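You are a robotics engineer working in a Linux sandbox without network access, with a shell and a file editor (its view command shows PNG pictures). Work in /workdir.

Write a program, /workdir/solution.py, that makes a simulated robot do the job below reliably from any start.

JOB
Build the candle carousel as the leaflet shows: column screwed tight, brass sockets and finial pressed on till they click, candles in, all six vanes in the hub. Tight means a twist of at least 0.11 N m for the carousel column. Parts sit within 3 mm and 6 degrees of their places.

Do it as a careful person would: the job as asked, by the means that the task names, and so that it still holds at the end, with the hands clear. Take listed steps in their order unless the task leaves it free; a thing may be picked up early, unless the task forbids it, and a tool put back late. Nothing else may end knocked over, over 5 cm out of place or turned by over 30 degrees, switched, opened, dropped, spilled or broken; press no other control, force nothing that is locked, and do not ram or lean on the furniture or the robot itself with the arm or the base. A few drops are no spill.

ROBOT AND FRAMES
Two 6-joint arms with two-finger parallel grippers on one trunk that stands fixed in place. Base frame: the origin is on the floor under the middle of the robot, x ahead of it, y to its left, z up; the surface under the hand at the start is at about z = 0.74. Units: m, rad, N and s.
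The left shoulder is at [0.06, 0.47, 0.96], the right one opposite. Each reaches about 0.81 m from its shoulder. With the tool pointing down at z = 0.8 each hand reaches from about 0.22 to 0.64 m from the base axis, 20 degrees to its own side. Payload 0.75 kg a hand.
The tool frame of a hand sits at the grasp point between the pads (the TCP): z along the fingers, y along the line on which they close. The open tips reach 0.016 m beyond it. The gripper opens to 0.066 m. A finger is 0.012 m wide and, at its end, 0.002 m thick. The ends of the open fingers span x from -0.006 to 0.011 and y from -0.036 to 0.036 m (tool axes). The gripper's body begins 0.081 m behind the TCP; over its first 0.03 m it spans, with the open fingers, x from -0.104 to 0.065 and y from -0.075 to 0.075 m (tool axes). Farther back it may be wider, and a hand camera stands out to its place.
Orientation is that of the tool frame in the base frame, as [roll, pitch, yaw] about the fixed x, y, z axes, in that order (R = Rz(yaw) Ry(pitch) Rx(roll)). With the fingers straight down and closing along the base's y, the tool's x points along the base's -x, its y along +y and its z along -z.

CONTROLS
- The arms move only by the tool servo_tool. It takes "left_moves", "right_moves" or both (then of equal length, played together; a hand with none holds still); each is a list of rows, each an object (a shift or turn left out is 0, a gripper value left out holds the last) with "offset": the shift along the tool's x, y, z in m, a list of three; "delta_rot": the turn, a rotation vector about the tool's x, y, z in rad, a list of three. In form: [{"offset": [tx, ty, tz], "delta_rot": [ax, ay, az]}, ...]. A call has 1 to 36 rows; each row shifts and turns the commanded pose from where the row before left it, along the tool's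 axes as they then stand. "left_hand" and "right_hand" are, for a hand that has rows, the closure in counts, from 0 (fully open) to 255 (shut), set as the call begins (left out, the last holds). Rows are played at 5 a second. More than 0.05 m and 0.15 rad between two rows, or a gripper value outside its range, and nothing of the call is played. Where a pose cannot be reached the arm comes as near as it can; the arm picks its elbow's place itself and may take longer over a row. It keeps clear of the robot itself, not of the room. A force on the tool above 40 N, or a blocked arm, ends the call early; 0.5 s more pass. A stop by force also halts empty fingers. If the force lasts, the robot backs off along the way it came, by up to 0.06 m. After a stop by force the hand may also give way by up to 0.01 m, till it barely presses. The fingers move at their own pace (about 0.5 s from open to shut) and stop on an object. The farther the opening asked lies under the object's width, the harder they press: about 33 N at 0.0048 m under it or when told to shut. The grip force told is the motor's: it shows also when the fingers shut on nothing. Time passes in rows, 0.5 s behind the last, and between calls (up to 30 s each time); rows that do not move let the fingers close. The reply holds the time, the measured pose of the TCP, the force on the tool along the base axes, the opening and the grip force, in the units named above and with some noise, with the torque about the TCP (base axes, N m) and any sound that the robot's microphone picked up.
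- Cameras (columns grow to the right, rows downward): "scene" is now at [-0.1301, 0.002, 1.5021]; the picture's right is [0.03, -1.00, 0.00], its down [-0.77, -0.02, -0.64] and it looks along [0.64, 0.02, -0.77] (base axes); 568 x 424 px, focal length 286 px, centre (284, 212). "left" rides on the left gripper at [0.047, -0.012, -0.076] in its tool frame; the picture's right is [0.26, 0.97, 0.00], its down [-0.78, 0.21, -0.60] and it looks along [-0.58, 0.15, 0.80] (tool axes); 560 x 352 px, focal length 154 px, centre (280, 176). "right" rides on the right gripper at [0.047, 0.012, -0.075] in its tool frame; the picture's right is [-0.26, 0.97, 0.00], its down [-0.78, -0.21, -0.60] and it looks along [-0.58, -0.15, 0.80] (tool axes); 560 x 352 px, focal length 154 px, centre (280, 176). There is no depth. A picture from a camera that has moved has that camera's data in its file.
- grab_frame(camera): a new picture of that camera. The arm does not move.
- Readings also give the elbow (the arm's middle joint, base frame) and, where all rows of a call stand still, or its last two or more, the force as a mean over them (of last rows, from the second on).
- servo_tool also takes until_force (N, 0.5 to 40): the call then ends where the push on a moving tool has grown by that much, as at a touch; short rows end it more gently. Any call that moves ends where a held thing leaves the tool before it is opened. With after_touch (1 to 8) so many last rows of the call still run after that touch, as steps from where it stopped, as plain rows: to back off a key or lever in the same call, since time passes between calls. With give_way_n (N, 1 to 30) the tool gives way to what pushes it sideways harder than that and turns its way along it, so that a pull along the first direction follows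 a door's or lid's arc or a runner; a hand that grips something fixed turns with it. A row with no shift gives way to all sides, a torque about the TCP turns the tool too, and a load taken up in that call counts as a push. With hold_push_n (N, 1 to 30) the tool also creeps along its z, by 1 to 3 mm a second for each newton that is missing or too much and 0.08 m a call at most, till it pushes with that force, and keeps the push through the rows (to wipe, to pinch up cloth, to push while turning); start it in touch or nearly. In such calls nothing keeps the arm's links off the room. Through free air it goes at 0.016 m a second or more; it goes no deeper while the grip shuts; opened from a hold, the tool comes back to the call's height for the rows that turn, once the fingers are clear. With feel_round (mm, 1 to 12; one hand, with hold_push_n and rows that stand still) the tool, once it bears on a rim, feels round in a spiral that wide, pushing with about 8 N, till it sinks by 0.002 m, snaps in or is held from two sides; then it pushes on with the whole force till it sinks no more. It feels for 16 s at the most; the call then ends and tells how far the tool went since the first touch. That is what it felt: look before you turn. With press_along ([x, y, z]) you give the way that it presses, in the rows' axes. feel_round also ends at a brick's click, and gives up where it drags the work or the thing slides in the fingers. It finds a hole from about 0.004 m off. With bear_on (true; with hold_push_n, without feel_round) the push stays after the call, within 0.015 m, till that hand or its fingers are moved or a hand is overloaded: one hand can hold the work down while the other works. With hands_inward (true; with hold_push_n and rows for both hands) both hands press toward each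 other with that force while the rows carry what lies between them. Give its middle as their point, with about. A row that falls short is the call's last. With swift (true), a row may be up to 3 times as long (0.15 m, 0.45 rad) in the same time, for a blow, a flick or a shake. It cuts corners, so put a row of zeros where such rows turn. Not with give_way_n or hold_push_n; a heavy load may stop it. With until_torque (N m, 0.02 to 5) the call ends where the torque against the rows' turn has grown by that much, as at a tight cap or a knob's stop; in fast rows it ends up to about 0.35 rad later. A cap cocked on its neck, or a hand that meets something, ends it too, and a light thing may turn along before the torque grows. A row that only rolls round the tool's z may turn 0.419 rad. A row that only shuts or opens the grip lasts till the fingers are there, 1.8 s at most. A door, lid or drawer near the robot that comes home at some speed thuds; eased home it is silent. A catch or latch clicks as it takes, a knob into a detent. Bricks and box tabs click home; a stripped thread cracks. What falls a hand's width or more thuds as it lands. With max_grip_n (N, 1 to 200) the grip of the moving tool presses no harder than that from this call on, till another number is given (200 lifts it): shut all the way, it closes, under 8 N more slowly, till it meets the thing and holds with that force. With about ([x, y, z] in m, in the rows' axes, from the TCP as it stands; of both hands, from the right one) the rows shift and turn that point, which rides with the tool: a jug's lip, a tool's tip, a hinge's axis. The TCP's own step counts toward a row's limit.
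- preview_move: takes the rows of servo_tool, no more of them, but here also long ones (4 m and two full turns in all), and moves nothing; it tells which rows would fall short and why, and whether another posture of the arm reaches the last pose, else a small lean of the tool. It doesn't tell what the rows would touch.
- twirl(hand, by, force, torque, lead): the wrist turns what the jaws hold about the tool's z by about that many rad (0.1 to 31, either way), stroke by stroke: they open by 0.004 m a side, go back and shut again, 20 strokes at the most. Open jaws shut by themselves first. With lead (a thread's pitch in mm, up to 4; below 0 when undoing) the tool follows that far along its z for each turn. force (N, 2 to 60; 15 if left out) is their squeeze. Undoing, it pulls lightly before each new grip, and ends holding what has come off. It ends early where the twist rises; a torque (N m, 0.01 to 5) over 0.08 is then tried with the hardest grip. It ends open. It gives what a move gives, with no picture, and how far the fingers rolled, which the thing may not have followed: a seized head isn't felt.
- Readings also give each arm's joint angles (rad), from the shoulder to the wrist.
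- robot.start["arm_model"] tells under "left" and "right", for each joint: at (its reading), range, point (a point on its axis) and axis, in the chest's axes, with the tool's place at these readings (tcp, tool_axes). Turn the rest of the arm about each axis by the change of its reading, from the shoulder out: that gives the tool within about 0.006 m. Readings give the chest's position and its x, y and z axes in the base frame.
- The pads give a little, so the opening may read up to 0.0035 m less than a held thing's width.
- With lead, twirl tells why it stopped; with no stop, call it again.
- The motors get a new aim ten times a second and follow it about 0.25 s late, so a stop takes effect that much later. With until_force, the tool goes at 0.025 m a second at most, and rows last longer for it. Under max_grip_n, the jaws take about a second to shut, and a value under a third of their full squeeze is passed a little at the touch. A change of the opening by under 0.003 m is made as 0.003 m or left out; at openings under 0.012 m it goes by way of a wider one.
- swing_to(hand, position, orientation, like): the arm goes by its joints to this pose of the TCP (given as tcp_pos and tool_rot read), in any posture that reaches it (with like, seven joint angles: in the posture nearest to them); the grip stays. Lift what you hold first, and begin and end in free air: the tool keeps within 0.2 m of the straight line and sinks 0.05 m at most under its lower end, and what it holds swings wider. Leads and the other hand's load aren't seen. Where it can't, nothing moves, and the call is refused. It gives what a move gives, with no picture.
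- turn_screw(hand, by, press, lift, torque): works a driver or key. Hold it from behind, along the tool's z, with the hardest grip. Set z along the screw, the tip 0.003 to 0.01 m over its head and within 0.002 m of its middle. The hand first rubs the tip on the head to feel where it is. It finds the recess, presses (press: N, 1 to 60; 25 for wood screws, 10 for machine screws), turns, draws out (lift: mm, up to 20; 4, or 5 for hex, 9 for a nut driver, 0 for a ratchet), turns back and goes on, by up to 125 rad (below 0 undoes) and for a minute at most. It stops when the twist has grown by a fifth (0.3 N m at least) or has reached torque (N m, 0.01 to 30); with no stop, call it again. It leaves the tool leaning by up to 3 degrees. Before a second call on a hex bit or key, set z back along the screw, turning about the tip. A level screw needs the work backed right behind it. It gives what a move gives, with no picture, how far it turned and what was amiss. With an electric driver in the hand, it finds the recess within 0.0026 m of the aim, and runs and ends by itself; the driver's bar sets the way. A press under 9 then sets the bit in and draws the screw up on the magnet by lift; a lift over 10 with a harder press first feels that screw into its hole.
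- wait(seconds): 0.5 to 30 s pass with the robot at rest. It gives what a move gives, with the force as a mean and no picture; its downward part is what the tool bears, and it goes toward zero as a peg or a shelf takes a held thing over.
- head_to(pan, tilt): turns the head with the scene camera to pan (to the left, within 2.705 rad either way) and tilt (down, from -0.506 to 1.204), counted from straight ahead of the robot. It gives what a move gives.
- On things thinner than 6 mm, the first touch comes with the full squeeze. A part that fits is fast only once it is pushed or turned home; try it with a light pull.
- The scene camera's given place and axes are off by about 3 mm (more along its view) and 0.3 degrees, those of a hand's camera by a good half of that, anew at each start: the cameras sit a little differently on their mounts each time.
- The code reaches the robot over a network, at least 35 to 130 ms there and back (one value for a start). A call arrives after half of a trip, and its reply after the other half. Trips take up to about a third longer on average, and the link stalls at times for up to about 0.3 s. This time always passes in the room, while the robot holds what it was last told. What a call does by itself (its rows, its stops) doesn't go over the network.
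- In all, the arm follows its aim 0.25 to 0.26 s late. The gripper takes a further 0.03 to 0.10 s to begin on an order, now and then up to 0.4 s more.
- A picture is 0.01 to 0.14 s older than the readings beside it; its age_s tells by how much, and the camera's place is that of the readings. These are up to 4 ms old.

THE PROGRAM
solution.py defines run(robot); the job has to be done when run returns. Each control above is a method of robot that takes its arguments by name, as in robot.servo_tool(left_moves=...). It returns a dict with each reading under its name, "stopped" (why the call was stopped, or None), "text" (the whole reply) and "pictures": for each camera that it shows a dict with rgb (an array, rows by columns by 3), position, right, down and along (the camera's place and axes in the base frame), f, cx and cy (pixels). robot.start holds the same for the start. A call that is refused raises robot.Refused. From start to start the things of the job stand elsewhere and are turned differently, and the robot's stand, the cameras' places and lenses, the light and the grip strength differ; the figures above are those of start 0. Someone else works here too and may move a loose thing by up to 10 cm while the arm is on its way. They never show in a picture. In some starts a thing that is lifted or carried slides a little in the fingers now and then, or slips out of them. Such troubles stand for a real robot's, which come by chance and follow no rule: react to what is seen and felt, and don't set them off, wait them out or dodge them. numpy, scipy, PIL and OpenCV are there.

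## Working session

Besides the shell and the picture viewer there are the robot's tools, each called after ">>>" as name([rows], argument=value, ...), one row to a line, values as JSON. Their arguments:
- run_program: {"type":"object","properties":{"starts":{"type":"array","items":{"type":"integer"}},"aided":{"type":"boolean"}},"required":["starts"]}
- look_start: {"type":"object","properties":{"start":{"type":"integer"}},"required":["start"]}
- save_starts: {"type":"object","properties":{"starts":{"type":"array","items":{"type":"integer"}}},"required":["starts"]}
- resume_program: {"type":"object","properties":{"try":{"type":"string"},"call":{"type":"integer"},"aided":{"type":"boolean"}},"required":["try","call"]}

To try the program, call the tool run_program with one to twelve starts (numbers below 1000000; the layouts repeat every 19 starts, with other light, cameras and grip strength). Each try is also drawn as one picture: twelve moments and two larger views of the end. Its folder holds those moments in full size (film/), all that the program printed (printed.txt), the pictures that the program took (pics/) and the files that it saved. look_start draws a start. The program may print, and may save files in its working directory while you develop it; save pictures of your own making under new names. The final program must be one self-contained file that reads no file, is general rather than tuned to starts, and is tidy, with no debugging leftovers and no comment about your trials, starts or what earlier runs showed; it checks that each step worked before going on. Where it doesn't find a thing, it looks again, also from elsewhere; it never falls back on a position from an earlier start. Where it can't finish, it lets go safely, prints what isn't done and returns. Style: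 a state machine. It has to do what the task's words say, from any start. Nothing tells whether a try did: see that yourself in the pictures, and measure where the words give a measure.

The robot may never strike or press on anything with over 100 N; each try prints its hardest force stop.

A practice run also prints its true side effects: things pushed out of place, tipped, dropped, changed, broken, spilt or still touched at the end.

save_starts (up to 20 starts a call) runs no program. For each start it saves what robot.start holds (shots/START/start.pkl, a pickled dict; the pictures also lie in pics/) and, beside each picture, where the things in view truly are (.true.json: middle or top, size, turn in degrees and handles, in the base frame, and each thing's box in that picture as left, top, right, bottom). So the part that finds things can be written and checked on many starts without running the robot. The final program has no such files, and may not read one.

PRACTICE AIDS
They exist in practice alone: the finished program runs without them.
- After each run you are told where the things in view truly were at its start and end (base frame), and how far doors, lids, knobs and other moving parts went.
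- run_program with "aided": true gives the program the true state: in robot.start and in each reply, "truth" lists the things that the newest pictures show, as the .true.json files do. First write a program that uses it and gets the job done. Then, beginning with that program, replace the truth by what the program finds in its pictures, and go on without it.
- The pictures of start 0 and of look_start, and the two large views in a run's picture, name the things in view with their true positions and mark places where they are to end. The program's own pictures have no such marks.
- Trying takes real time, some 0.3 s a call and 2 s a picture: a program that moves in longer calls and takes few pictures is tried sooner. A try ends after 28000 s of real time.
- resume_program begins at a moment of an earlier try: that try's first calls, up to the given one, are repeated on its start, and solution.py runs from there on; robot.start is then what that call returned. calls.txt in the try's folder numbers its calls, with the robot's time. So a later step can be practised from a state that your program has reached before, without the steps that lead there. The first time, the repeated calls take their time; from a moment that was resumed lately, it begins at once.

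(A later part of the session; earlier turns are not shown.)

```bash
cd /workdir/dev; cat m5_parts.py m6_arm.py
```

```text
# ------------------------------------------------------------------- parts

def vane_blade():
    outline = [(36.3, 7.6), (92.5, 18.7), (99.3, 15.85), (103.7, 9.35)]
    flat = np.array([(x, side * y, z) for x, y in outline for side in (-1, 1) for z in (-1.45, 1.45)])
    return apply(shift(0, 0, 5.9) @ turn(0, np.radians(28.5)), flat)


TABLE_HEIGHT, MAT_THICKNESS, MAT_HALF = 0.74, 0.010, np.array([0.16, 0.39])
FOOT_HEIGHT, FOOT_RADIUS = 0.018, 0.081
PIN_PLACES = [pose((0.062 * np.cos(a), 0.062 * np.sin(a), FOOT_HEIGHT)) for a in np.pi / 4 + np.arange(4) * np.pi / 2]
VANE_PLACES = [turn(2, a) @ shift(0.01635, 0, 0.02) for a in np.arange(6) * np.pi / 3]
DROOP = turn(1, np.radians(3))
RACK_PLACES = {'vane': [shift(x, y, 0.0145) @ DROOP for x in (-0.135, 0.02) for y in (0.17, 0.245, 0.32)],
               'candle': [shift(x, -0.33, 0.0) for x in (-0.105, -0.035, 0.035, 0.105)]}
SLOTS = {'column': ('foot', [shift(0, 0, FOOT_HEIGHT)]), 'socket': ('foot', PIN_PLACES), 'candle': ('socket', [shift(0, 0, 0.0103)]),
         'hub': ('column', [shift(0, 0, 0.14)]), 'vane': ('hub', [T @ DROOP for T in VANE_PLACES]),
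         'finial': ('column', [shift(0, 0, 0.170)])}
SQUARE = np.array([[1, 1, 0], [-1, 1, 0], [-1, -1, 0], [1, -1, 0]])

SHAPES = {
    'foot': Shape([('dark', lathe((85, 0), (85, 13.6), (80.8, 18), count=72)),
                   ('brass', lathe((3.9, 18), (3.9, 28.5), (2.8, 29.7), count=12))]
                  + [('brass', lathe((2.8, 18), (3.0, 23), (2.0, 24.2), count=12, centre=1000 * T[:2, 3]))
                     for T in PIN_PLACES], spacing=2.5, order=4),
    'column': Shape([('wood', lathe((15, 0), (15, 14), (11, 20))), ('wood', lathe((11, 20), (11, 95))),
                     ('wood', lathe((11, 95), (13.7, 102), (9, 110))), ('wood', lathe((9, 110), (9, 138))),
                     ('brass', lathe((8, 138), (8, 140))), (None, lathe((2.25, 140), (2.25, 179), (1, 180.3), count=12))],
                    [(ring(4, 0, 16), -EZ)], 2.0),
    'socket': Shape([('brass', lathe((9, 0), (9, 8))), ('brass', lathe((9, 7), (15, 9.3), (15, 10.3))),
                     ('brass', lathe((9.85, 10.3), (9.85, 24.9)))],
                    [(ring(6.8, 24.9), EZ), (ring(3.1, 0, 16), -EZ)], 1.0),
    'candle': Shape([('red', lathe((6.5, 0), (6.5, 61), (1.8, 71), count=24)), (None, lathe((0.9, 71), (0.9, 79), count=6))]),
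    'hub': Shape([('dark', lathe((27.55, 0), (27.55, 20), count=6, phase=np.pi / 6))],
                 [(apply(T, SQUARE * 0.0039) * 1000, EZ) for T in VANE_PLACES] + [(ring(2.2, 20, 16), EZ)], 1.2, order=6),
    'vane': Shape([('cream', vane_blade()), ('wood', box((-4.4, 39.7), (-4.9, 4.9), (0, 11.5))),
                   ('wood', box((-4, 4), (-4, 4), (-13, 0)))], order=1),
    'finial': Shape([('brass', lathe((7.6, 0), (7.6, 15.3), (6.15, 19), (2.35, 24), (0.4, 26)))],
                    [(ring(3.2, 0, 16), -EZ)], 1.0),
    'mat': Shape([('green', box((-160, 160), (-390, 390), (-10, 0)))], spacing=8),
    'racks': Shape([('wood', box((x - 12.5, x + 12.5), (157.5, 332.5), (0, 14))) for x in (-135, 20)]
                   + [('wood', box((-125, 125), (-349, -311), (0, 16))), ('wood', lathe((3, 0), (3, 10), count=8, centre=(108, -151)))],
                   spacing=2.5),
    'leaflet': Shape([('cream', slabs((1.5, (0, 150), (-210, 210)), (261, (150,), (-210, 210))))], spacing=6),
    'other kit': Shape([(None, box((72, 300), (430, 750), (-10, 0))), (None, box((130, 300), (445, 750), (0, 130)))], spacing=7),
    'trunk': Shape([(None, box((145, 175), (-700, 700), (760, 840)))], spacing=10),
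}


class Thing:
    """A part or fixture, loose at a pose or riding at a place on its host."""

    def __init__(self, kind, place, host=None):
        self.kind, self.shape, self.place, self.host = kind, SHAPES[kind], place, host

    @property
    def T(self):
        return self.place if self.host is None else self.host.T @ self.place

    @property
    def middle(self):
        return apply(self.T, self.shape.middle)


def carousel(T):
    """The finished carousel on a foot at T, in the order of building."""
    parts = [Thing('foot', T)]
    for kind, (host_kind, places) in SLOTS.items():
        parts += [Thing(kind, place, host) for host in parts if host.kind == host_kind for place in places]
    return parts


def heights(mat, points):
    """How high points lie over the table, or over the mat at its pose."""
    local = apply(inv(mat), points)
    return local[..., 2] + MAT_THICKNESS * ((abs(local[..., 0]) > MAT_HALF[0]) | (abs(local[..., 1]) > MAT_HALF[1]))


class Space:
    """The room around the things, as they stand at one moment."""

    def __init__(self, gripper, mat, things):
        self.gripper, self.mat = gripper, mat.T
        points = [apply(mat.T, mat.shape.points)] + [apply(t.T, t.shape.skin) for t in things if t is not mat]
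        self.points = np.vstack(points).astype(np.float32)
        self.tall = self.points[self.points[:, 2] > self.mat[2, 3] + 0.06]

    def part_gap(self, shape, T):
        near = self.points[norm(self.points - apply(T, shape.middle).astype(np.float32)) < shape.radius + 0.03]
        return shape.field(apply(inv(T), near)).min(initial=0.03)

    def gaps(self, chain, postures, opening, load=None):
        """The least clearance of the arm, and of a load (shape, pose in the tool), at each posture."""
        outline = np.vstack(self.gripper.fingers(opening))
        for elbow, wrist, tool in zip(*chain.frames(postures)):
            local = (self.points - tool[:3, 3].astype(np.float32)) @ tool[:3, :3].astype(np.float32)
            local = local[(abs(local[:, 0] + 0.02) < 0.13) & (abs(local[:, 1]) < 0.11) & (abs(local[:, 2] + 0.1) < 0.16)]
            local[:, 1] *= chain.side
            hand = np.minimum(self.gripper.finger_gap(local, opening), self.gripper.body(local))
            link = wrist[:3, 3] - elbow[:3, 3]
            along = np.clip((self.tall - elbow[:3, 3]) @ link / (link @ link), 0, 1)
            gap = min((hand + 0.035 * np.minimum(local[:, 2], 0)).min(initial=0.03),
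                      norm(self.tall - elbow[:3, 3] - along[:, None] * link).min(initial=1) - Gripper.FOREARM - 0.01,
                      heights(self.mat, apply(tool, outline)).min() + 0.002,
                      heights(self.mat, apply(tool, self.gripper.bulk)).min() - 0.004)
            if load is not None:
                shape, T = load[0], tool @ load[1]
                gap = min(gap, self.part_gap(shape, T), heights(self.mat, apply(T, shape.corners)).min())
            yield gap

# -------------------------------------------------------------------- arms

class Trouble(Exception):
    """A step did not go as it was meant to."""


class Arm:
    """Moves one arm in true joint angles, allowing for reading errors and the joints' play."""

    STIFFNESS = np.array([43.0, 265.0, 227.0, 60.0, 60.0, 10.0])
    SCATTER = np.array([0.7, 3.0, 4.0, 2.0, 2.5, 2.0]) / 1000
    JOINT_SETS = np.array(list(itertools.product((0, 1), repeat=6)))

    def __init__(self, robot, hand, rig, gripper):
        self.robot, self.hand, self.rig, self.gripper = robot, hand, rig, gripper
        self.chain = rig.chain[hand]
        self.play = np.array([[-3, -32, -9, -7, -9, -7], [3, -4, 4, 7, 5, 7]]) / 1000
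        self.heading, self.lag, self.heard = np.zeros(6), np.zeros(6), ''
        self.depths, self.sample, self.load, self.pace = {}, robot.start['pictures'][hand], None, 1.0
        self.note(robot.start)
        self.aim, self.goal = read_pose(robot.start, hand), self.q

    def note(self, reply):
        self.reply = reply
        self.heard += ''.join(word for word in ('snap', 'click') if word in reply.get('text', ''))
        self.readings = read_joints(reply, self.hand)
        self.opening = reply[self.hand + '_gripper_width']
        self.force = np.array(reply.get(self.hand + '_mean force', reply[self.hand + '_ft_force']))
        return reply

    @property
    def T(self):
        return self.chain.correction(self.readings) @ read_pose(self.reply, self.hand)

    @property
    def q(self):
        rough = self.readings + self.chain.offsets(self.readings)
        fine = self.chain.inverse_near(self.T, rough)
        return fine if np.all(abs(fine - rough) < 0.01) else rough

    @property
    def empty(self):
        return self.opening < 0.004

    @property
    def seat(self):
        return self.chain.seat @ pose(self.chain.error[6:9], self.chain.error[9:12])

    def lens(self, picture=None):
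        """A view of this hand's camera that knows what the fingers now hide."""
        view = View(self.hand, picture or self.sample, self.readings, round(self.opening / 5e-4) * 5e-4)
        if view.opening not in self.depths:
            self.depths = dict(list(self.depths.items())[-5:])
            self.depths[view.opening] = self.gripper.finger_depths(view, self.seat)
        view.near = self.depths[view.opening]
        return view

    def look(self):
        view = self.lens(self.robot.grab_frame(camera=self.hand)['pictures'][self.hand])
        view.T, view.hiders = self.rig.true_camera(view), [(self.load[0], self.T @ self.load[1])] if self.load else []
        return view

    def rows(self, aims):
        """Rows that take the commanded pose through these true joint angles."""
        if not np.all(self.chain.allowed(aims, -0.05)):
            raise Trouble('a pose is out of reach')
        rows = []
        for T in self.chain.forward(aims - self.chain.offsets(aims)):
            start = self.aim
            count = int(max(norm(T[:3, 3] - start[:3, 3]) / 0.048, norm(rotvec(T @ inv(start))) / 0.147)) + 1
            for k in range(count):
                step = inv(self.aim) @ blend(start, T, (k + 1) / count)
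                offset, spin = step[:3, 3].round(4), rotvec(step).round(3)
                self.aim = self.aim @ pose(offset, spin)
                rows.append({'offset': offset.tolist(), 'delta_rot': spin.tolist()})
        return rows

    def send(self, rows, opening=None, **options):
        if opening is not None:
            options[self.hand + '_hand'] = int(np.clip(np.interp(opening, [0, 0.0015, 0.066], [255, 252, 0]), 0, 255))
        for first in range(0, len(rows), 36):
            self.note(self.robot.servo_tool(**{self.hand + '_moves': rows[first:first + 36]}, **options))
            if self.reply['stopped']:
                self.aim, self.goal = read_pose(self.reply, self.hand), self.q
                raise Trouble(self.reply['stopped'])
        return self.reply

    def rest(self, count=1, **options):
        return self.send([{'offset': [0, 0, 0]}] * count, **options)

    def follow(self, path, trim=0.0, rest=0, **options):
        """Run along true joint angles through free air, leading each joint by its play."""
        aims, run = [], np.zeros(6)
        for q in path:
            step = q - self.goal
            heading = np.where(abs(step) > 0.0015, np.sign(step), self.heading)
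            run = np.where(heading == self.heading, run, 0) + abs(step)
            self.heading, self.goal = heading, q
            self.lag = self.play.mean(0) + 0.45 * heading * np.ptp(self.play, axis=0) + trim
            aims.append(q + self.lag)
        reply = self.send(self.rows(np.array(aims)) + [{'offset': [0, 0, 0]}] * rest, **options)
        lag = aims[-1] - self.q
        if np.all(abs(lag) < 0.08) and not np.any(trim) and self.load is None:
            for j in np.flatnonzero(run > 0.06):
                edge = int(self.heading[j] > 0)
                self.play[edge, j] += 0.4 * (lag[j] - self.play[edge, j])
        return reply

    def line(self, A, B, step=0.02):
        """True joint angles along the straight way between two poses."""
        count = int(max(norm(B[:3, 3] - A[:3, 3]) / step, norm(rotvec(B @ inv(A))) / 0.12)) + 1
        return self.chain.inverse(np.array([blend(A, B, (k + 1) / count) for k in range(count)]))

    def sweep(self, a, b):
        """True joint angles along the straight way between two postures."""
        fine = a + np.linspace(0, 1, 41)[:, None] * (b - a)
        T = self.chain.forward(fine)
        cost = np.maximum(norm(np.diff(T[:, :3, 3], axis=0)) / 0.04, norm(rotvec(T[1:] @ inv(T[:-1]))) / 0.135)
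        cost = np.r_[0, np.cumsum(np.maximum(cost, abs(b - a).max() / 40 / 0.16) + 1e-9)] / (self.pace if self.load else 1)
        count = int(cost[-1]) + 1
        return a + np.interp(np.arange(1, count + 1) / count * cost[-1], cost, np.linspace(0, 1, 41))[:, None] * (b - a)

    def glide(self, T, step=0.02, **options):
        return self.follow(self.line(self.chain.forward(self.goal), T, step), **options)

    def ease(self, *poses):
        """Glide from pose to pose, making up each time for what was missed the time before."""
        trim = 0.0
        for T in poses:
            self.glide(T, 0.012, trim=trim, rest=2)
            trim = trim + 0.8 * np.clip(self.goal - self.q, -0.02, 0.02)

    def rates(self, point):
        """How a point of the tool frame moves and turns with each joint (6 x 6)."""
        T, moved = self.chain.forward(self.q), self.chain.forward(self.q + 1e-6 * np.eye(6))
        return np.c_[apply(moved, point) - apply(T, point), rotvec(moved @ inv(T))].T / 1e-6

    def nudge(self, change, load=0.0, rest=2):
        """Change some joints a little; the others get aims in the middle of their play, which holds them."""
        before, heading = self.q, np.sign(change)
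        self.lag = self.play.mean(0) + 0.5 * heading * np.ptp(self.play, axis=0)
        aim = before + change + self.lag + load
        self.send(self.rows(aim[None]) + [{'offset': [0, 0, 0]}] * rest)
        self.goal, self.heading = self.q, heading
        return self.q - before

    def settle(self, T, point=Gripper.TIP, within=(0.0004, 0.0012, 0.015), tries=14):
        """Bring a point of the tool frame onto its mark at T, within (across, up, turn)."""
        weight, play = 1 / np.repeat(within, (2, 1, 3)), self.play.copy()
        for attempt in range(tries + 1):
            miss = np.r_[apply(T, point) - apply(self.T, point), rotvec(T @ inv(self.T))] * weight
            if max(norm(miss[:2]), abs(miss[2]), norm(miss[3:])) < 1 + 0.1 * attempt:
                break
            if attempt == tries or norm(self.force) > 20:
                self.play = play
                if norm(self.force) > 20:
                    raise Trouble('the hand has met something')
                break
            J = self.rates(point) * weight[:, None] * self.SCATTER
            options = J * self.JOINT_SETS[:, None]
            across = np.swapaxes(options, 1, 2)
            changes = np.linalg.solve(across @ options + 0.003 * np.eye(6), (across @ miss)[..., None])[..., 0]
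            cost = norm(changes @ J.T - miss) ** 2 + 0.003 * norm(changes) ** 2 + 0.3 * self.JOINT_SETS @ np.sum(J * J, 0)
            change = (changes * self.JOINT_SETS)[1 + cost[1:].argmin()] * self.SCATTER
            short = change - self.nudge(change)
            for j in np.flatnonzero(change):
                self.play[int(change[j] > 0), j] += 0.4 * np.clip(short[j], -3 * self.SCATTER[j], 3 * self.SCATTER[j])
        return miss / weight

    def sink(self, point, level):
        """Lower a point of the tool frame by the shoulder alone, to a level or till it is held up. Gives its place."""
        aim = height = apply(self.T, point)[2]
        while height > level + 0.0005 and height - aim < 0.003:
            aim = max(min(aim, height) - 0.0025, level - 0.0031)
            self.nudge(np.eye(6)[1] * (aim - height) / self.rates(point)[2, 1])
            height = apply(self.T, point)[2]
        return apply(self.T, point)

    def steer(self, aim, steps, rest):
        """Take the joints' aims evenly from where they are to new ones."""
        before = self.chain.inverse_near(self.aim, self.readings)
        before = before + self.chain.offsets(before)
        self.send(self.rows(np.linspace(before, aim, steps + 1)[1:]) + [{'offset': [0, 0, 0]}] * rest)

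    def bear(self, T, force=(0, 0, 0), point=Gripper.TIP, steps=2, rest=1):
        """Go on to T with the lag that the joints now have, bearing on a point with a force."""
        q = self.chain.inverse(T)
        rates = (apply(self.chain.forward(q + 1e-5 * np.eye(6)), point) - apply(T, point)) / 1e-5
        self.steer(q + self.lag + rates @ np.asarray(force, float) / self.STIFFNESS, steps, rest)
        self.goal = q

    def press(self, axis, most):
        """Press down harder and harder, keeping the fingertips over a point: up to a force, or less after a click."""
        T = self.T
        for force in (5, 10, 15, 20, 24, 28, 31, 34, 37, 40):
            drift = apply(self.T, Gripper.TIP) - axis
            T = shift(*(-0.6 * drift[:2]), self.T[2, 3] - T[2, 3]) @ T
            self.bear(T, -force * EZ, rest=2)
            log('press', force, mm(apply(self.T, Gripper.TIP) - axis), self.force, mm(self.opening), deg(angle_between(self.T[:3, 2], -EZ)), self.heard)  #dev
            if max(norm(self.force), 0.76 * force) > (0.7 * most if self.heard else most):
                break
        self.nudge(np.zeros(6), rest=1)

    def roll(self, T, force):
        """Turn the wrist on to a pose while bearing down with a force."""
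        q = self.chain.inverse(T)
        aim = q + self.play.mean(0)
        aim[1] = q[1] + self.play[1, 1] - force * self.rates(np.zeros(3))[2, 1] / self.STIFFNESS[1]
        self.steer(aim, 4, 2)
        self.goal = self.q

    def resync(self):
        """Make the commanded pose known again, after calls that have shifted it by themselves."""
        q = self.q + self.play.mean(0)
        q = q - self.chain.offsets(q)
        self.aim, self.goal = self.chain.forward(q), self.q
        self.note(self.robot.swing_to(hand=self.hand, position=self.aim[:3, 3].tolist(), like=np.insert(q, 2, 0).tolist(),
                                      orientation=Rotation.from_matrix(self.aim[:3, :3]).as_euler('xyz').tolist()))
```

```bash
cd /workdir/dev; cat m7_way.py m8_find.py
```

```text
# ------------------------------------------------------ routes and lookouts

def strain(chain, q):
    """How awkward postures are; infinite where the arm cannot take them."""
    with np.errstate(invalid='ignore'):
        cost = (np.maximum(0, 0.9 - q[..., 2]) / 0.45) ** 2 + (np.maximum(0, 0.6 - q[..., 4]) / 0.3) ** 2 \
            + (np.maximum(0, q[..., 4] - 1.8) / 0.3) ** 2 + 0.3 * np.maximum(0, abs(q[..., 3]) - 1.2) ** 2 \
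            + (np.maximum(0, q[..., 2] - 2.4) / 0.3) ** 2 + 0.02 * q[..., 5] ** 2
        fine = chain.allowed(q, 0.04) & (q[..., 2] > 0.42) & (q[..., 4] > 0.22) & (abs(q[..., 0]) < 1.9)
    return np.where(fine, cost, np.inf)


def route(arm, space, goal, rng, margin=0.022):
    """Postures to pass on a clear way to a goal posture; None if there is none."""
    chain, start, load = arm.chain, arm.goal, arm.load
    ends = list(space.gaps(chain, np.array([start, goal]), arm.opening, load))
    leads = np.array([0.55, 0.55, 0.35, 0.12, 0.2, 0.11])

    def lengths(stops):
        return norm(np.diff(stops, axis=0) * leads)

    def slack(stops):
        marks = np.r_[0, np.cumsum(lengths(stops) + 1e-9)]
        along = rng.permutation(np.arange(0.006, marks[-1], 0.012))
        postures = np.array([np.interp(along, marks, joint) for joint in stops.T]).T
        needs = np.minimum(margin, np.minimum(ends[0] + 0.12 * along, ends[1] + 0.12 * (marks[-1] - along)) - 0.003)
        return all(gap >= need for gap, need in zip(space.gaps(chain, postures, arm.opening, load), needs))

    ways = [np.array([start, goal])]
    for size in np.linspace(0.05, 1, 160):
        vias = [q + size * rng.uniform([-.35, -.9, -.1, 0, 0, 0], [.35, -.1, .7, 0, 0, 0]) for q in (start, goal)]
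        vias = [np.clip(q, chain.LOW + 0.15, chain.HIGH - 0.05) for q in vias]
        ways.append(np.array([start] + [vias, vias, vias[:1], vias[1:]][rng.integers(4)] + [goal]))
    return next((way[1:] for way in sorted(ways, key=lambda way: lengths(way).sum()) if slack(way)), None)


def sight(arm, tools, targets):
    """For tool poses, the targets' offsets from the camera and whether it would see them."""
    cameras = tools @ arm.seat
    local = apply(inv(cameras), targets)
    lens = arm.lens()
    pixels = local[..., :2] / np.maximum(local[..., 2:], 1e-3) * lens.f + lens.centre
    inside = np.all(abs(pixels - lens.centre) < lens.centre - 12, -1)
    if arm.load:
        shape, H = arm.load
        inside &= ~shape.hides(H, arm.seat[:3, 3], apply(inv(tools), targets).reshape(-1, 3)).reshape(inside.shape)
    return targets - cameras[:, None, :3, 3], inside & lens.sees(pixels, local[..., 2])


def tour(arm, postures):
    """The postures in a short order, from where the arm is."""
    order = [arm.goal]
    while postures:
        order.append(postures.pop(int(np.argmin(norm((np.array(postures) - order[-1]) * [3, 3, 2, 1, 1, 1])))))
    return order[1:]


def glances(arm, space, T, targets, count, rng):
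    """Postures near a tool pose, with the tool turned the same, whose pictures fix the targets' place best."""
    tools = T @ shift(rng.uniform([-0.06, -0.06, -0.07], [0.05, 0.06, 0.0], (400, 3)))
    postures = arm.chain.inverse(tools)
    keep = strain(arm.chain, postures) < strain(arm.chain, arm.chain.inverse(T)) + 1
    postures, (offsets, seen) = postures[keep], sight(arm, tools[keep], targets)
    way = unit(offsets.mean(1))
    gains = (seen.mean(1) ** 2 / norm(offsets.mean(1)) ** 2)[:, None, None] * (np.eye(3) - way[:, :, None] * way[:, None])
    known, chosen, free = 0.5 * np.eye(3), [], np.ones(len(postures), bool)
    while len(chosen) < count and free.any():
        best = np.where(free, np.trace(np.linalg.inv(known + gains), axis1=1, axis2=2), np.inf).argmin()
        free[best] = False
        if next(space.gaps(arm.chain, postures[best][None], arm.opening, arm.load)) > 0.016:
            free &= norm(way - way[best]) > 0.12
            known = known + gains[best]
            chosen.append(postures[best])
    return tour(arm, chosen)


def lookouts(arm, space, targets, count, rng, lowest, margin=0.03):
    """Postures whose pictures together cover the targets, in a short order."""
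    chain, n = arm.chain, 2500
    aims = targets[rng.integers(len(targets), size=n)]
    radial = np.arctan2(*(aims - chain.shoulder)[:, 1::-1].T)
    tools = hand_pose(aims, radial + rng.uniform(-1, 1, n), rng.uniform(0, 0.75, n), rng.uniform(-np.pi, np.pi, n))
    rays = unit(np.c_[rng.uniform(-0.7, 0.7, n), rng.uniform(-0.9, -0.2, n), np.ones(n)]) * rng.uniform(0.17, 0.36, (n, 1))
    tools = tools @ shift(-apply(arm.seat, rays))
    postures = chain.inverse(tools)
    keep = (strain(chain, postures) < 1.0) & (tools[:, 2, 3] > lowest)
    tools, postures = tools[keep], postures[keep]
    offsets, seen = sight(arm, tools, targets)
    detail = seen * np.maximum(0, -unit(offsets)[..., 2]) ** 2 * (0.2 / np.maximum(norm(offsets), 0.2)) ** 2
    covered, chosen, open_ = np.full(len(targets), 0.15), [], np.ones(len(tools), bool)
    while len(chosen) < count and open_.any():
        best = np.where(open_, np.sum(1 / covered - 1 / (covered + detail), 1), -1).argmax()
        open_[best] = False
        if next(space.gaps(chain, postures[best][None], arm.opening, arm.load)) >= margin:
            open_ &= norm(tools[:, :3, 3] - tools[best, :3, 3]) > 0.04
            covered += detail[best]
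            chosen.append(postures[best])
    return tour(arm, chosen)


class Body:
    """Both arms. One works while the other waits out at its side."""

    def __init__(self, robot, rng):
        self.robot, self.rng, self.rig, self.gripper = robot, rng, Rig(robot.start), Gripper()
        self.arms, self.busy = {hand: Arm(robot, hand, self.rig, self.gripper) for hand in HANDS}, None

    @staticmethod
    def waiting_posture(arm):
        return arm.chain.inverse(hand_pose([0.25, -0.66 * arm.chain.side, 1.05], -0.7 * arm.chain.side, 0.1))

    def travel(self, arm, posture, space, **options):
        if self.busy is not arm:
            self.park(space)
            arm.resync()
        self.busy = arm
        stops = route(arm, space, posture, self.rng) if np.isfinite(strain(arm.chain, posture)) else None
        if stops is None:
            raise Trouble('there is no clear way')
        arm.follow(np.vstack([arm.sweep(a, b) for a, b in zip([arm.goal, *stops], stops)]), **options)

    def park(self, space):
        if self.busy:
            self.travel(self.busy, self.waiting_posture(self.busy), space)
            self.busy = None

    def look_from(self, arm, postures, space):
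        views = []
        for posture in postures:
            self.travel(arm, posture, space, rest=2)
            views.append(arm.look())
        return views

# ----------------------------------------------------------- finding things

class Palette:
    """Tells materials apart by tone: log brightness, redness and blueness against the mat's."""

    TONES = {'green': ((-0.1, -0.03, -0.01), (0.17, 0.04, 0.03)), 'wood': ((-0.25, 0.36, -0.05), (0.38, 0.075, 0.08)),
             'dark': ((-1.1, 0.32, 0.28), (0.33, 0.075, 0.06)), 'red': ((-1.42, 1.33, 1.16), (0.35, 0.33, 0.26)),
             'brass': ((-0.44, 0.34, -0.6), (0.6, 0.13, 0.27)), 'cream': ((0.56, 0.03, 0.1), (0.15, 0.055, 0.055)),
             'table': ((0.0, 0.23, 0.02), (0.23, 0.06, 0.05)), 'other': ((-1.0, 0.0, 0.2), (1.8, 0.5, 0.5))}
    NAMES = list(TONES)[:6]
    SHEAR = np.array([[1, 0, 0], [0.11, 1, 0], [0, 0.7, 1]], np.float32)

    def __init__(self):
        self.cast = {camera: np.array([0.09, -0.38]) for camera in HANDS + ('scene',)}
        self.ground = shift(0.47, 0.05, TABLE_HEIGHT)

    @staticmethod
    def tones(view):
        rgb = cv2.GaussianBlur(view.rgb.astype(np.float32), (0, 0), 0.6)
        r, g, b = (np.log(rgb + 10) - 0.3 * np.log(280 - rgb)).transpose(2, 0, 1)
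        return np.dstack([g, r - g, b - g])

    def ground_tones(self, view, tones, half):
        pixel, depth = view.project(apply(self.ground, box(*np.linspace(-half, half, 40).T, (0,))))
        return sample(tones, pixel[view.sees(pixel, depth)])

    def balance(self, views, mat):
        self.ground = mat.T
        for camera in self.cast:
            tones = np.vstack([self.ground_tones(v, self.tones(v), 0.9 * MAT_HALF) for v in views if v.camera == camera])
            self.cast[camera] = np.median(tones[:, 1:], 0)
        for view in views:
            view.cache.pop('materials', None)

    def materials(self, view):
        """Each pixel's likelihood (0 to 255) of showing each material."""
        if 'materials' not in view.cache:
            tones = self.tones(view)
            ground = self.ground_tones(view, tones, MAT_HALF + 0.04)
            level = np.percentile(ground[:, 0] if len(ground) > 40 else tones[np.isinf(view.near), 0], 60)
            tones = (tones - np.r_[level, self.cast[view.camera]].astype(np.float32)) @ self.SHEAR.T
            odds = np.dstack([(1 + np.square((tones - mean) / spread) @ np.ones(3, np.float32) / 6) ** -4.5 / spread.prod()
                              for mean, spread in np.array(list(self.TONES.values()), np.float32)])
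            view.cache['materials'] = (255 * odds[..., :6] / odds.sum(-1, keepdims=True)).astype(np.uint8)
        return view.cache['materials']

    def agreement(self, views, points, known=()):
        """How well the views agree that each point is of each material (0 to 1), leaving known things aside."""
        points = points.astype(np.float32)
        total, weight = np.zeros((len(points), 6), np.float32), np.full((len(points), 6), 0.03, np.float32)
        for view in views:
            local = (points - view.eye.astype(np.float32)) @ view.T[:3, :3].astype(np.float32)
            pixel = local[:, :2] * (np.float32(view.f) / np.maximum(local[:, 2:], 1e-3)) + view.centre.astype(np.float32)
            seen = np.flatnonzero(view.sees(pixel, local[:, 2]))
            free = np.ones((6,) + view.near.shape, np.uint8)
            for thing in known:
                for piece, name in zip(thing.shape.pieces, thing.shape.materials):
                    corners, depth = view.project(apply(thing.T, piece))
                    if name and depth.min() > 0.01:
                        outline, layer = cv2.convexHull(np.rint(corners).astype(np.int32)), free[self.NAMES.index(name)]
                        cv2.polylines(cv2.fillConvexPoly(layer, outline, 0), [outline], True, 0, 3)
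            u, v = np.rint(pixel[seen]).astype(int).T
            worth = (view.f / 700) ** 2 / np.maximum(np.square(local[seen]).sum(1, keepdims=True), 0.03)
            total[seen] += sample(self.materials(view), pixel[seen]) * free[:, v, u].T * worth
            weight[seen] += (155 + 100 * free[:, v, u].T) * worth
        return np.square(total / weight)


class Volume:
    """For each cell of a box, how well the views agree that it holds each material."""

    def __init__(self, palette, views, low, high, step, known=()):
        self.low, self.step = np.asarray(low, float), step
        size = np.rint((np.asarray(high) - self.low) / step).astype(int) + 1
        self.cells = (np.indices(size).reshape(3, -1).T * step + self.low).astype(np.float32)
        self.table = palette.agreement(views, self.cells, known).reshape(*size, 6)

    def erase(self, shape, T, margin):
        near = np.flatnonzero(np.all(abs(self.cells - apply(T, shape.middle)) < shape.radius + margin, 1))
        self.table.reshape(-1, 6)[near[shape.depth_outside(apply(inv(T), self.cells[near])) < margin]] = 0

    def match(self, shape, poses):
        """How much more of the shape's materials there is just inside it than just outside."""
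        points, names, weights = shape.probes
        index = np.rint((apply(poses, points) - self.low) / self.step).astype(int)
        cells = np.ravel_multi_index(np.moveaxis(index, -1, 0), self.table.shape[:3], mode='clip')
        return self.table.reshape(-1, 6)[cells, [Palette.NAMES.index(name) for name in names]] @ weights


def best_views(views, points, count):
    """The views that show some points in most detail."""
    worth = [np.mean(view.sees(*view.project(points)) * (view.f / norm(points - view.eye)) ** 2) for view in views]
    return [views[k] for k in np.argsort(worth)[::-1][:count] if worth[k] > 0]


class Silhouettes:
    """Cut-outs of the views around one place, to compare with a shape's silhouettes."""

    def __init__(self, palette, views, shape, centre, others, reach):
        self.shape, self.size = shape, int(np.clip(2 * reach / 0.0009, 60, 130))
        self.names = sorted(set(filter(None, shape.materials)))
        size, layers, lenses, tiles = self.size, [Palette.NAMES.index(name) for name in self.names], [], []
        for view in views:
            T, f = pose(view.eye, arc(EZ, unit(centre - view.eye))), size / 2 * norm(centre - view.eye) / reach
            lenses.append(np.array([[f, 0, size / 2, 0], [0, f, size / 2, 0], [0, 0, 1, 0]]) @ inv(T))
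            rays = np.dstack([*(np.indices((size, size))[::-1] - size / 2) / f, np.ones((size, size))])
            pixel, depth = view.project(apply(T, rays * norm(centre - view.eye)))
            colour = [sample(smoothed(view, 0.6), pixel + step) for step in ((-.8, 0), (.8, 0), (0, -.8), (0, .8))]
            edges = edge_strength(*colour[:2]) ** 2 + edge_strength(*colour[2:]) ** 2
            tiles.append((*sample(palette.materials(view), pixel).transpose(2, 0, 1)[layers] / 255,
                          edges / (edges + 0.25 ** 2), view.sees(pixel, depth)))
        *shown, edges, seen = np.swapaxes(tiles, 0, 1)
        self.lenses, self.canvas = np.array(lenses), np.zeros(np.shape(shown), np.uint8)
        for other, T in others:
            self.draw([(self.names.index(name), self.pixels(piece, T[None])[0])
                       for piece, name in zip(other.pieces, other.materials) if name in self.names])
        weight = seen * (self.canvas == 0)
        shown = shown - np.sum(shown * weight, (2, 3), keepdims=True) / (weight.sum((2, 3), keepdims=True) + 1)
        self.image = np.stack([shown * weight, edges * weight, weight], -1).astype(np.float32).reshape(-1, size, 3)

    def pixels(self, corners, poses):
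        p = np.c_[corners, np.ones(len(corners))] @ np.swapaxes(self.lenses @ poses[:, None], -1, -2)
        return np.clip(8 * p[..., :2] / np.maximum(p[..., 2:], 0.01), -9999, 9999).astype(np.int32, order='C')

    def draw(self, pieces):
        for layer, outlines in pieces:
            for tile, corners in zip(self.canvas[layer], outlines):
                cv2.fillConvexPoly(tile, cv2.convexHull(corners), 1, cv2.LINE_8, 3)

    def match(self, poses):
        """How well the pictures show the shape's materials over its silhouettes and edges around them (0 to 1)."""
        pieces = [(self.names.index(name), self.pixels(piece[::1 + len(piece) // 48], poses))
                  for piece, name in zip(self.shape.pieces, self.shape.materials) if name]
        scores, whole = [], np.sum(self.image[..., 0] ** 2) + 1e-6
        for k in range(len(poses)):
            self.canvas[:] = 0
            self.draw([(layer, outlines[k]) for layer, outlines in pieces])
            mask = self.canvas.reshape(-1, self.size)
            shown, _, weight, _ = cv2.mean(self.image, mask)
            _, edges, rim, _ = cv2.mean(self.image, mask - cv2.erode(mask, None))
            scores.append(0.6 * shown * np.sqrt(cv2.countNonZero(mask) / (weight + 1e-6) / whole) + 0.4 * edges / (rim + 0.05))
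        return np.array(scores)


def climb(poses, judge, centre, spread, rng, counts, trials):
    """Improve many poses by trial, going on with fewer and fewer of the best. `judge` mends and scores them."""
    poses, scores = judge(poses)
    for k, count in enumerate(counts):
        keep = np.argsort(-scores)[:count]
        poses, scores = poses[keep], scores[keep]
        for _ in range(max(1, trials // len(keep))):
            change = rng.normal(size=(len(keep), 6)) * (rng.random((len(keep), 6)) < 0.5) * spread * 0.35 ** (k / len(counts))
            middle = apply(poses, centre)
            tried, tried_scores = judge(pose(middle + change[:, :3], change[:, 3:]) @ shift(-middle) @ poses)
            better = tried_scores > scores
            poses[better], scores[better] = tried[better], tried_scores[better]
    return poses[np.argsort(-scores)]


def distinct(shape, poses, angle):
    """The first of each group of poses that are turned alike."""
    keys = poses[:, :3, 2]
    if shape.order:
        spin = shape.order * np.arctan2(poses[:, 1, 0], poses[:, 0, 0])
        keys = np.c_[keys, np.cos(spin) / shape.order, np.sin(spin) / shape.order]
    kept = []
    while len(poses):
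        kept.append(poses[0])
        apart = norm(keys - keys[0]) > angle
        poses, keys = poses[apart], keys[apart]
    return np.array(kept)


def find_level(palette, views, shape, guess, reach, spin, rng):
    """A fit for a big level thing, within a reach (x, y) and a turn of a guess."""
    corners, margin = apply(guess, shape.corners), np.r_[np.add(reach, 0.05), 0]
    volume = Volume(palette, views, corners.min(0) - margin, corners.max(0) + margin, 0.007 + 0.015 * shape.radius)
    fits = []
    for x, y, yaw in rng.uniform(-1, 1, (4, 3, 1500)) * np.r_[reach, spin][:, None]:
        T = climb(guess @ shift(x, y, 0) @ turn(2, yaw), lambda poses: (poses, volume.match(shape, poses)),
                  np.zeros(3), np.array([0.03, 0.03, 0, 0, 0, min(spin, 0.06)]), rng, [100, 30, 10], 500)[0]
        fits.append(refine(shape, T, views, reach=(10, 8, 6, 4, 3, 2, 1.5), spread=(0.02, 0.02, 1e-4, 1e-4, 1e-4, 0.1)))
        fits[-1].worth = fits[-1].score + volume.match(shape, T[None])[0]
    return max(fits, key=lambda fit: fit.worth)


def turn_to_pins(palette, views, T):
    """The foot's pose, turned about its axis to where the brass of its pins shows."""
    brass = palette.agreement(views, apply(T, ring(62, 22, 180) / 1000))[:, Palette.NAMES.index('brass')]
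    brass = ndimage.gaussian_filter1d(np.sqrt(brass).reshape(4, -1).sum(0), 1.0, mode='wrap')
    return T @ turn(2, brass.argmax() * np.pi / 90 - np.pi / 4)


class Search:
    """Looks for parts that lie about within a box."""

    def __init__(self, palette, views, mat, known, low, high, rng):
        self.palette, self.views, self.mat, self.rng = palette, views, mat, rng
        self.volume, self.known = Volume(palette, views, low, high, 0.003, known), []
        self.foot = next(thing.middle[:2] for thing in known if thing.kind == 'foot')
        for thing in known:
            self.explain(thing.shape, thing.T)

    def explain(self, shape, T):
        self.volume.erase(shape, T, 0.005)
        self.known.append((shape, T))

    def grounded(self, shape, poses, float_up_to):
        points = apply(poses, shape.skin[::len(shape.skin) // 150 + 1])
        gap = np.min(heights(self.mat.T, points) - FOOT_HEIGHT * (norm(points[..., :2] - self.foot) < FOOT_RADIUS), 1)
        lift = np.clip(gap, 0, float_up_to)
        return shift(0, 0, lift - gap) @ poses

    def guesses(self, shape, cells, counts):
        """Poses in which the shape might rest with its main material at the cells, the likeliest first."""
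        def judge(poses):
            poses = self.grounded(shape, poses, 0)
            return poses, self.volume.match(shape, poses)

        rng, hull = self.rng, ConvexHull(shape.corners)
        a, b, c = np.moveaxis(shape.corners[hull.simplices], 1, 0)
        area = norm(np.cross(b - a, c - a))
        down = hull.equations[rng.choice(len(area), len(cells), p=area / area.sum()), :3]
        down[::8] = -EZ
        poses = turn(2, rng.uniform(0, 2 * np.pi, len(cells))) @ laid(down)
        points, names, weights = shape.probes
        inner = rng.choice(points[(weights > 0) & (names == shape.materials[0])], len(cells))
        poses = shift(cells - np.einsum('nij,nj->ni', poses[:, :3, :3], inner)) @ poses
        spread = np.array([0.007, 0.007, 0, 0, 0, 0.007 / shape.radius + 0.07])
        return climb(poses, judge, shape.middle, spread, rng, counts, 3000)

    def leads(self, shape):
        """Cells of one place after another where the part may be, the likeliest first."""
        cells, untried = self.volume.cells, np.ones(len(self.volume.cells))
        while True:
            mass = self.volume.table[..., Palette.NAMES.index(shape.materials[0])].astype(float)
            mass = np.maximum(mass - ndimage.uniform_filter(mass, (25, 25, 1)), 0).ravel() ** 2 + 1e-12
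            if np.max(mass * untried) < 0.002:
                return
            best = self.guesses(shape, cells[self.rng.choice(len(mass), 6000, p=mass * untried / (mass @ untried))], [2000, 1000, 300])[0]
            near = np.flatnonzero(norm(cells[:, :2] - apply(best, shape.middle)[:2]) < shape.radius + 0.02)
            near = near[shape.depth_outside(apply(inv(best), cells[near])) < 0.012]
            untried[near] = 1e-6
            yield cells[self.rng.choice(near, 1500, p=mass[near] / mass[near].sum())]

    def find(self, kinds, seeds=()):
        """Fits for as many of these kinds of part (all of one material) as can be seen."""
        wanted, found, doubtful = list(kinds), [], []

        def accept(fit, least):
            surface = apply(fit.T, SHAPES[fit.kind].skin)
            apart = all(np.mean(shape.depth_outside(apply(inv(T), surface)) < 0.001) < 0.35 for shape, T in self.known)
            if fit.kind in wanted and fit.worth > least and apart:
                wanted.remove(fit.kind)
                found.append(fit)
                self.explain(SHAPES[fit.kind], fit.T)

        for kind, T in seeds:
            if self.volume.match(SHAPES[kind], T[None])[0] > 0.08:
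                accept(self.fit(kind, T[None], ()), 1.1)
        for cells in itertools.islice(self.leads(SHAPES[kinds[0]]), len(wanted) + 8 if wanted else 0):
            fits = [self.fit(kind, self.guesses(SHAPES[kind], cells, [1000, 700, 500, 500])) for kind in sorted(set(kinds))]
            doubtful.append(max(fits, key=lambda fit: fit.worth))
            accept(doubtful[-1], 1.15)
            if not wanted:
                break
        for fit in sorted(doubtful, key=lambda fit: -fit.worth):
            accept(fit, 0.92)
        return found

    def fit(self, kind, poses, counts=(30, 20, 12, 8, 6)):
        """The pose near some rough ones that the pictures bear out best."""
        def likely(poses):
            return silhouettes.match(poses) - 3 * (apply(poses, shape.middle)[:, 2] - centre[2]) - 0.03 * (poses[:, 2, 2] < -0.7)

        def judge(poses):
            poses = self.grounded(shape, poses, 0.016)
            return poses, likely(poses)

        shape, widths = SHAPES[kind], (3, 2.5, 2, 1.5, 1.2)
        centre, reach = apply(poses[0], shape.middle), 1.25 * shape.radius + 0.01
        poses = distinct(shape, poses[norm(apply(poses, shape.middle) - centre) < shape.radius], 0.15)[:100]
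        views = best_views(self.views, apply(poses[0], shape.probes[0]), 9)
        near = [(other, T) for other, T in self.known if other.depth_outside(apply(inv(T), centre)) < reach + 0.03]
        silhouettes = Silhouettes(self.palette, views, shape, centre, near, reach)
        spread = np.repeat([0.003, 0.08 + 0.003 / shape.radius], 3)
        upright = shift(centre - shape.middle) @ turn(2, np.arange(6) * 0.17)
        upright = climb(upright, judge, shape.middle, spread * [1, 1, 1, 0, 0, 1], self.rng, (6, 3, 2), 24)[0]
        poses = distinct(shape, climb(poses, judge, shape.middle, spread, self.rng, counts, 130), 0.06)[:4]
        fits = [refine(shape, T, views, near, reach=widths) for T in poses]
        for T in [max(fits, key=lambda fit: fit.score).T, upright]:
            down = shape.rests[np.argmin(shape.rests @ T[2, :3])]
            T = self.grounded(shape, turned(T, arc(T[:3, :3] @ down, -EZ), apply(T, shape.middle))[None], 0.016)[0]
            fits.append(refine(shape, T, views, near, reach=widths, spread=(0.01, 0.01, 0.01, 0.01, 0.01, 0.2)))
        for fit, cover in zip(fits, likely(np.array([fit.T for fit in fits]))):
            fit.kind, fit.worth = kind, fit.score + cover
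        return max(fits, key=lambda fit: fit.worth + 0.02 * (fit in fits[len(poses):]))
```

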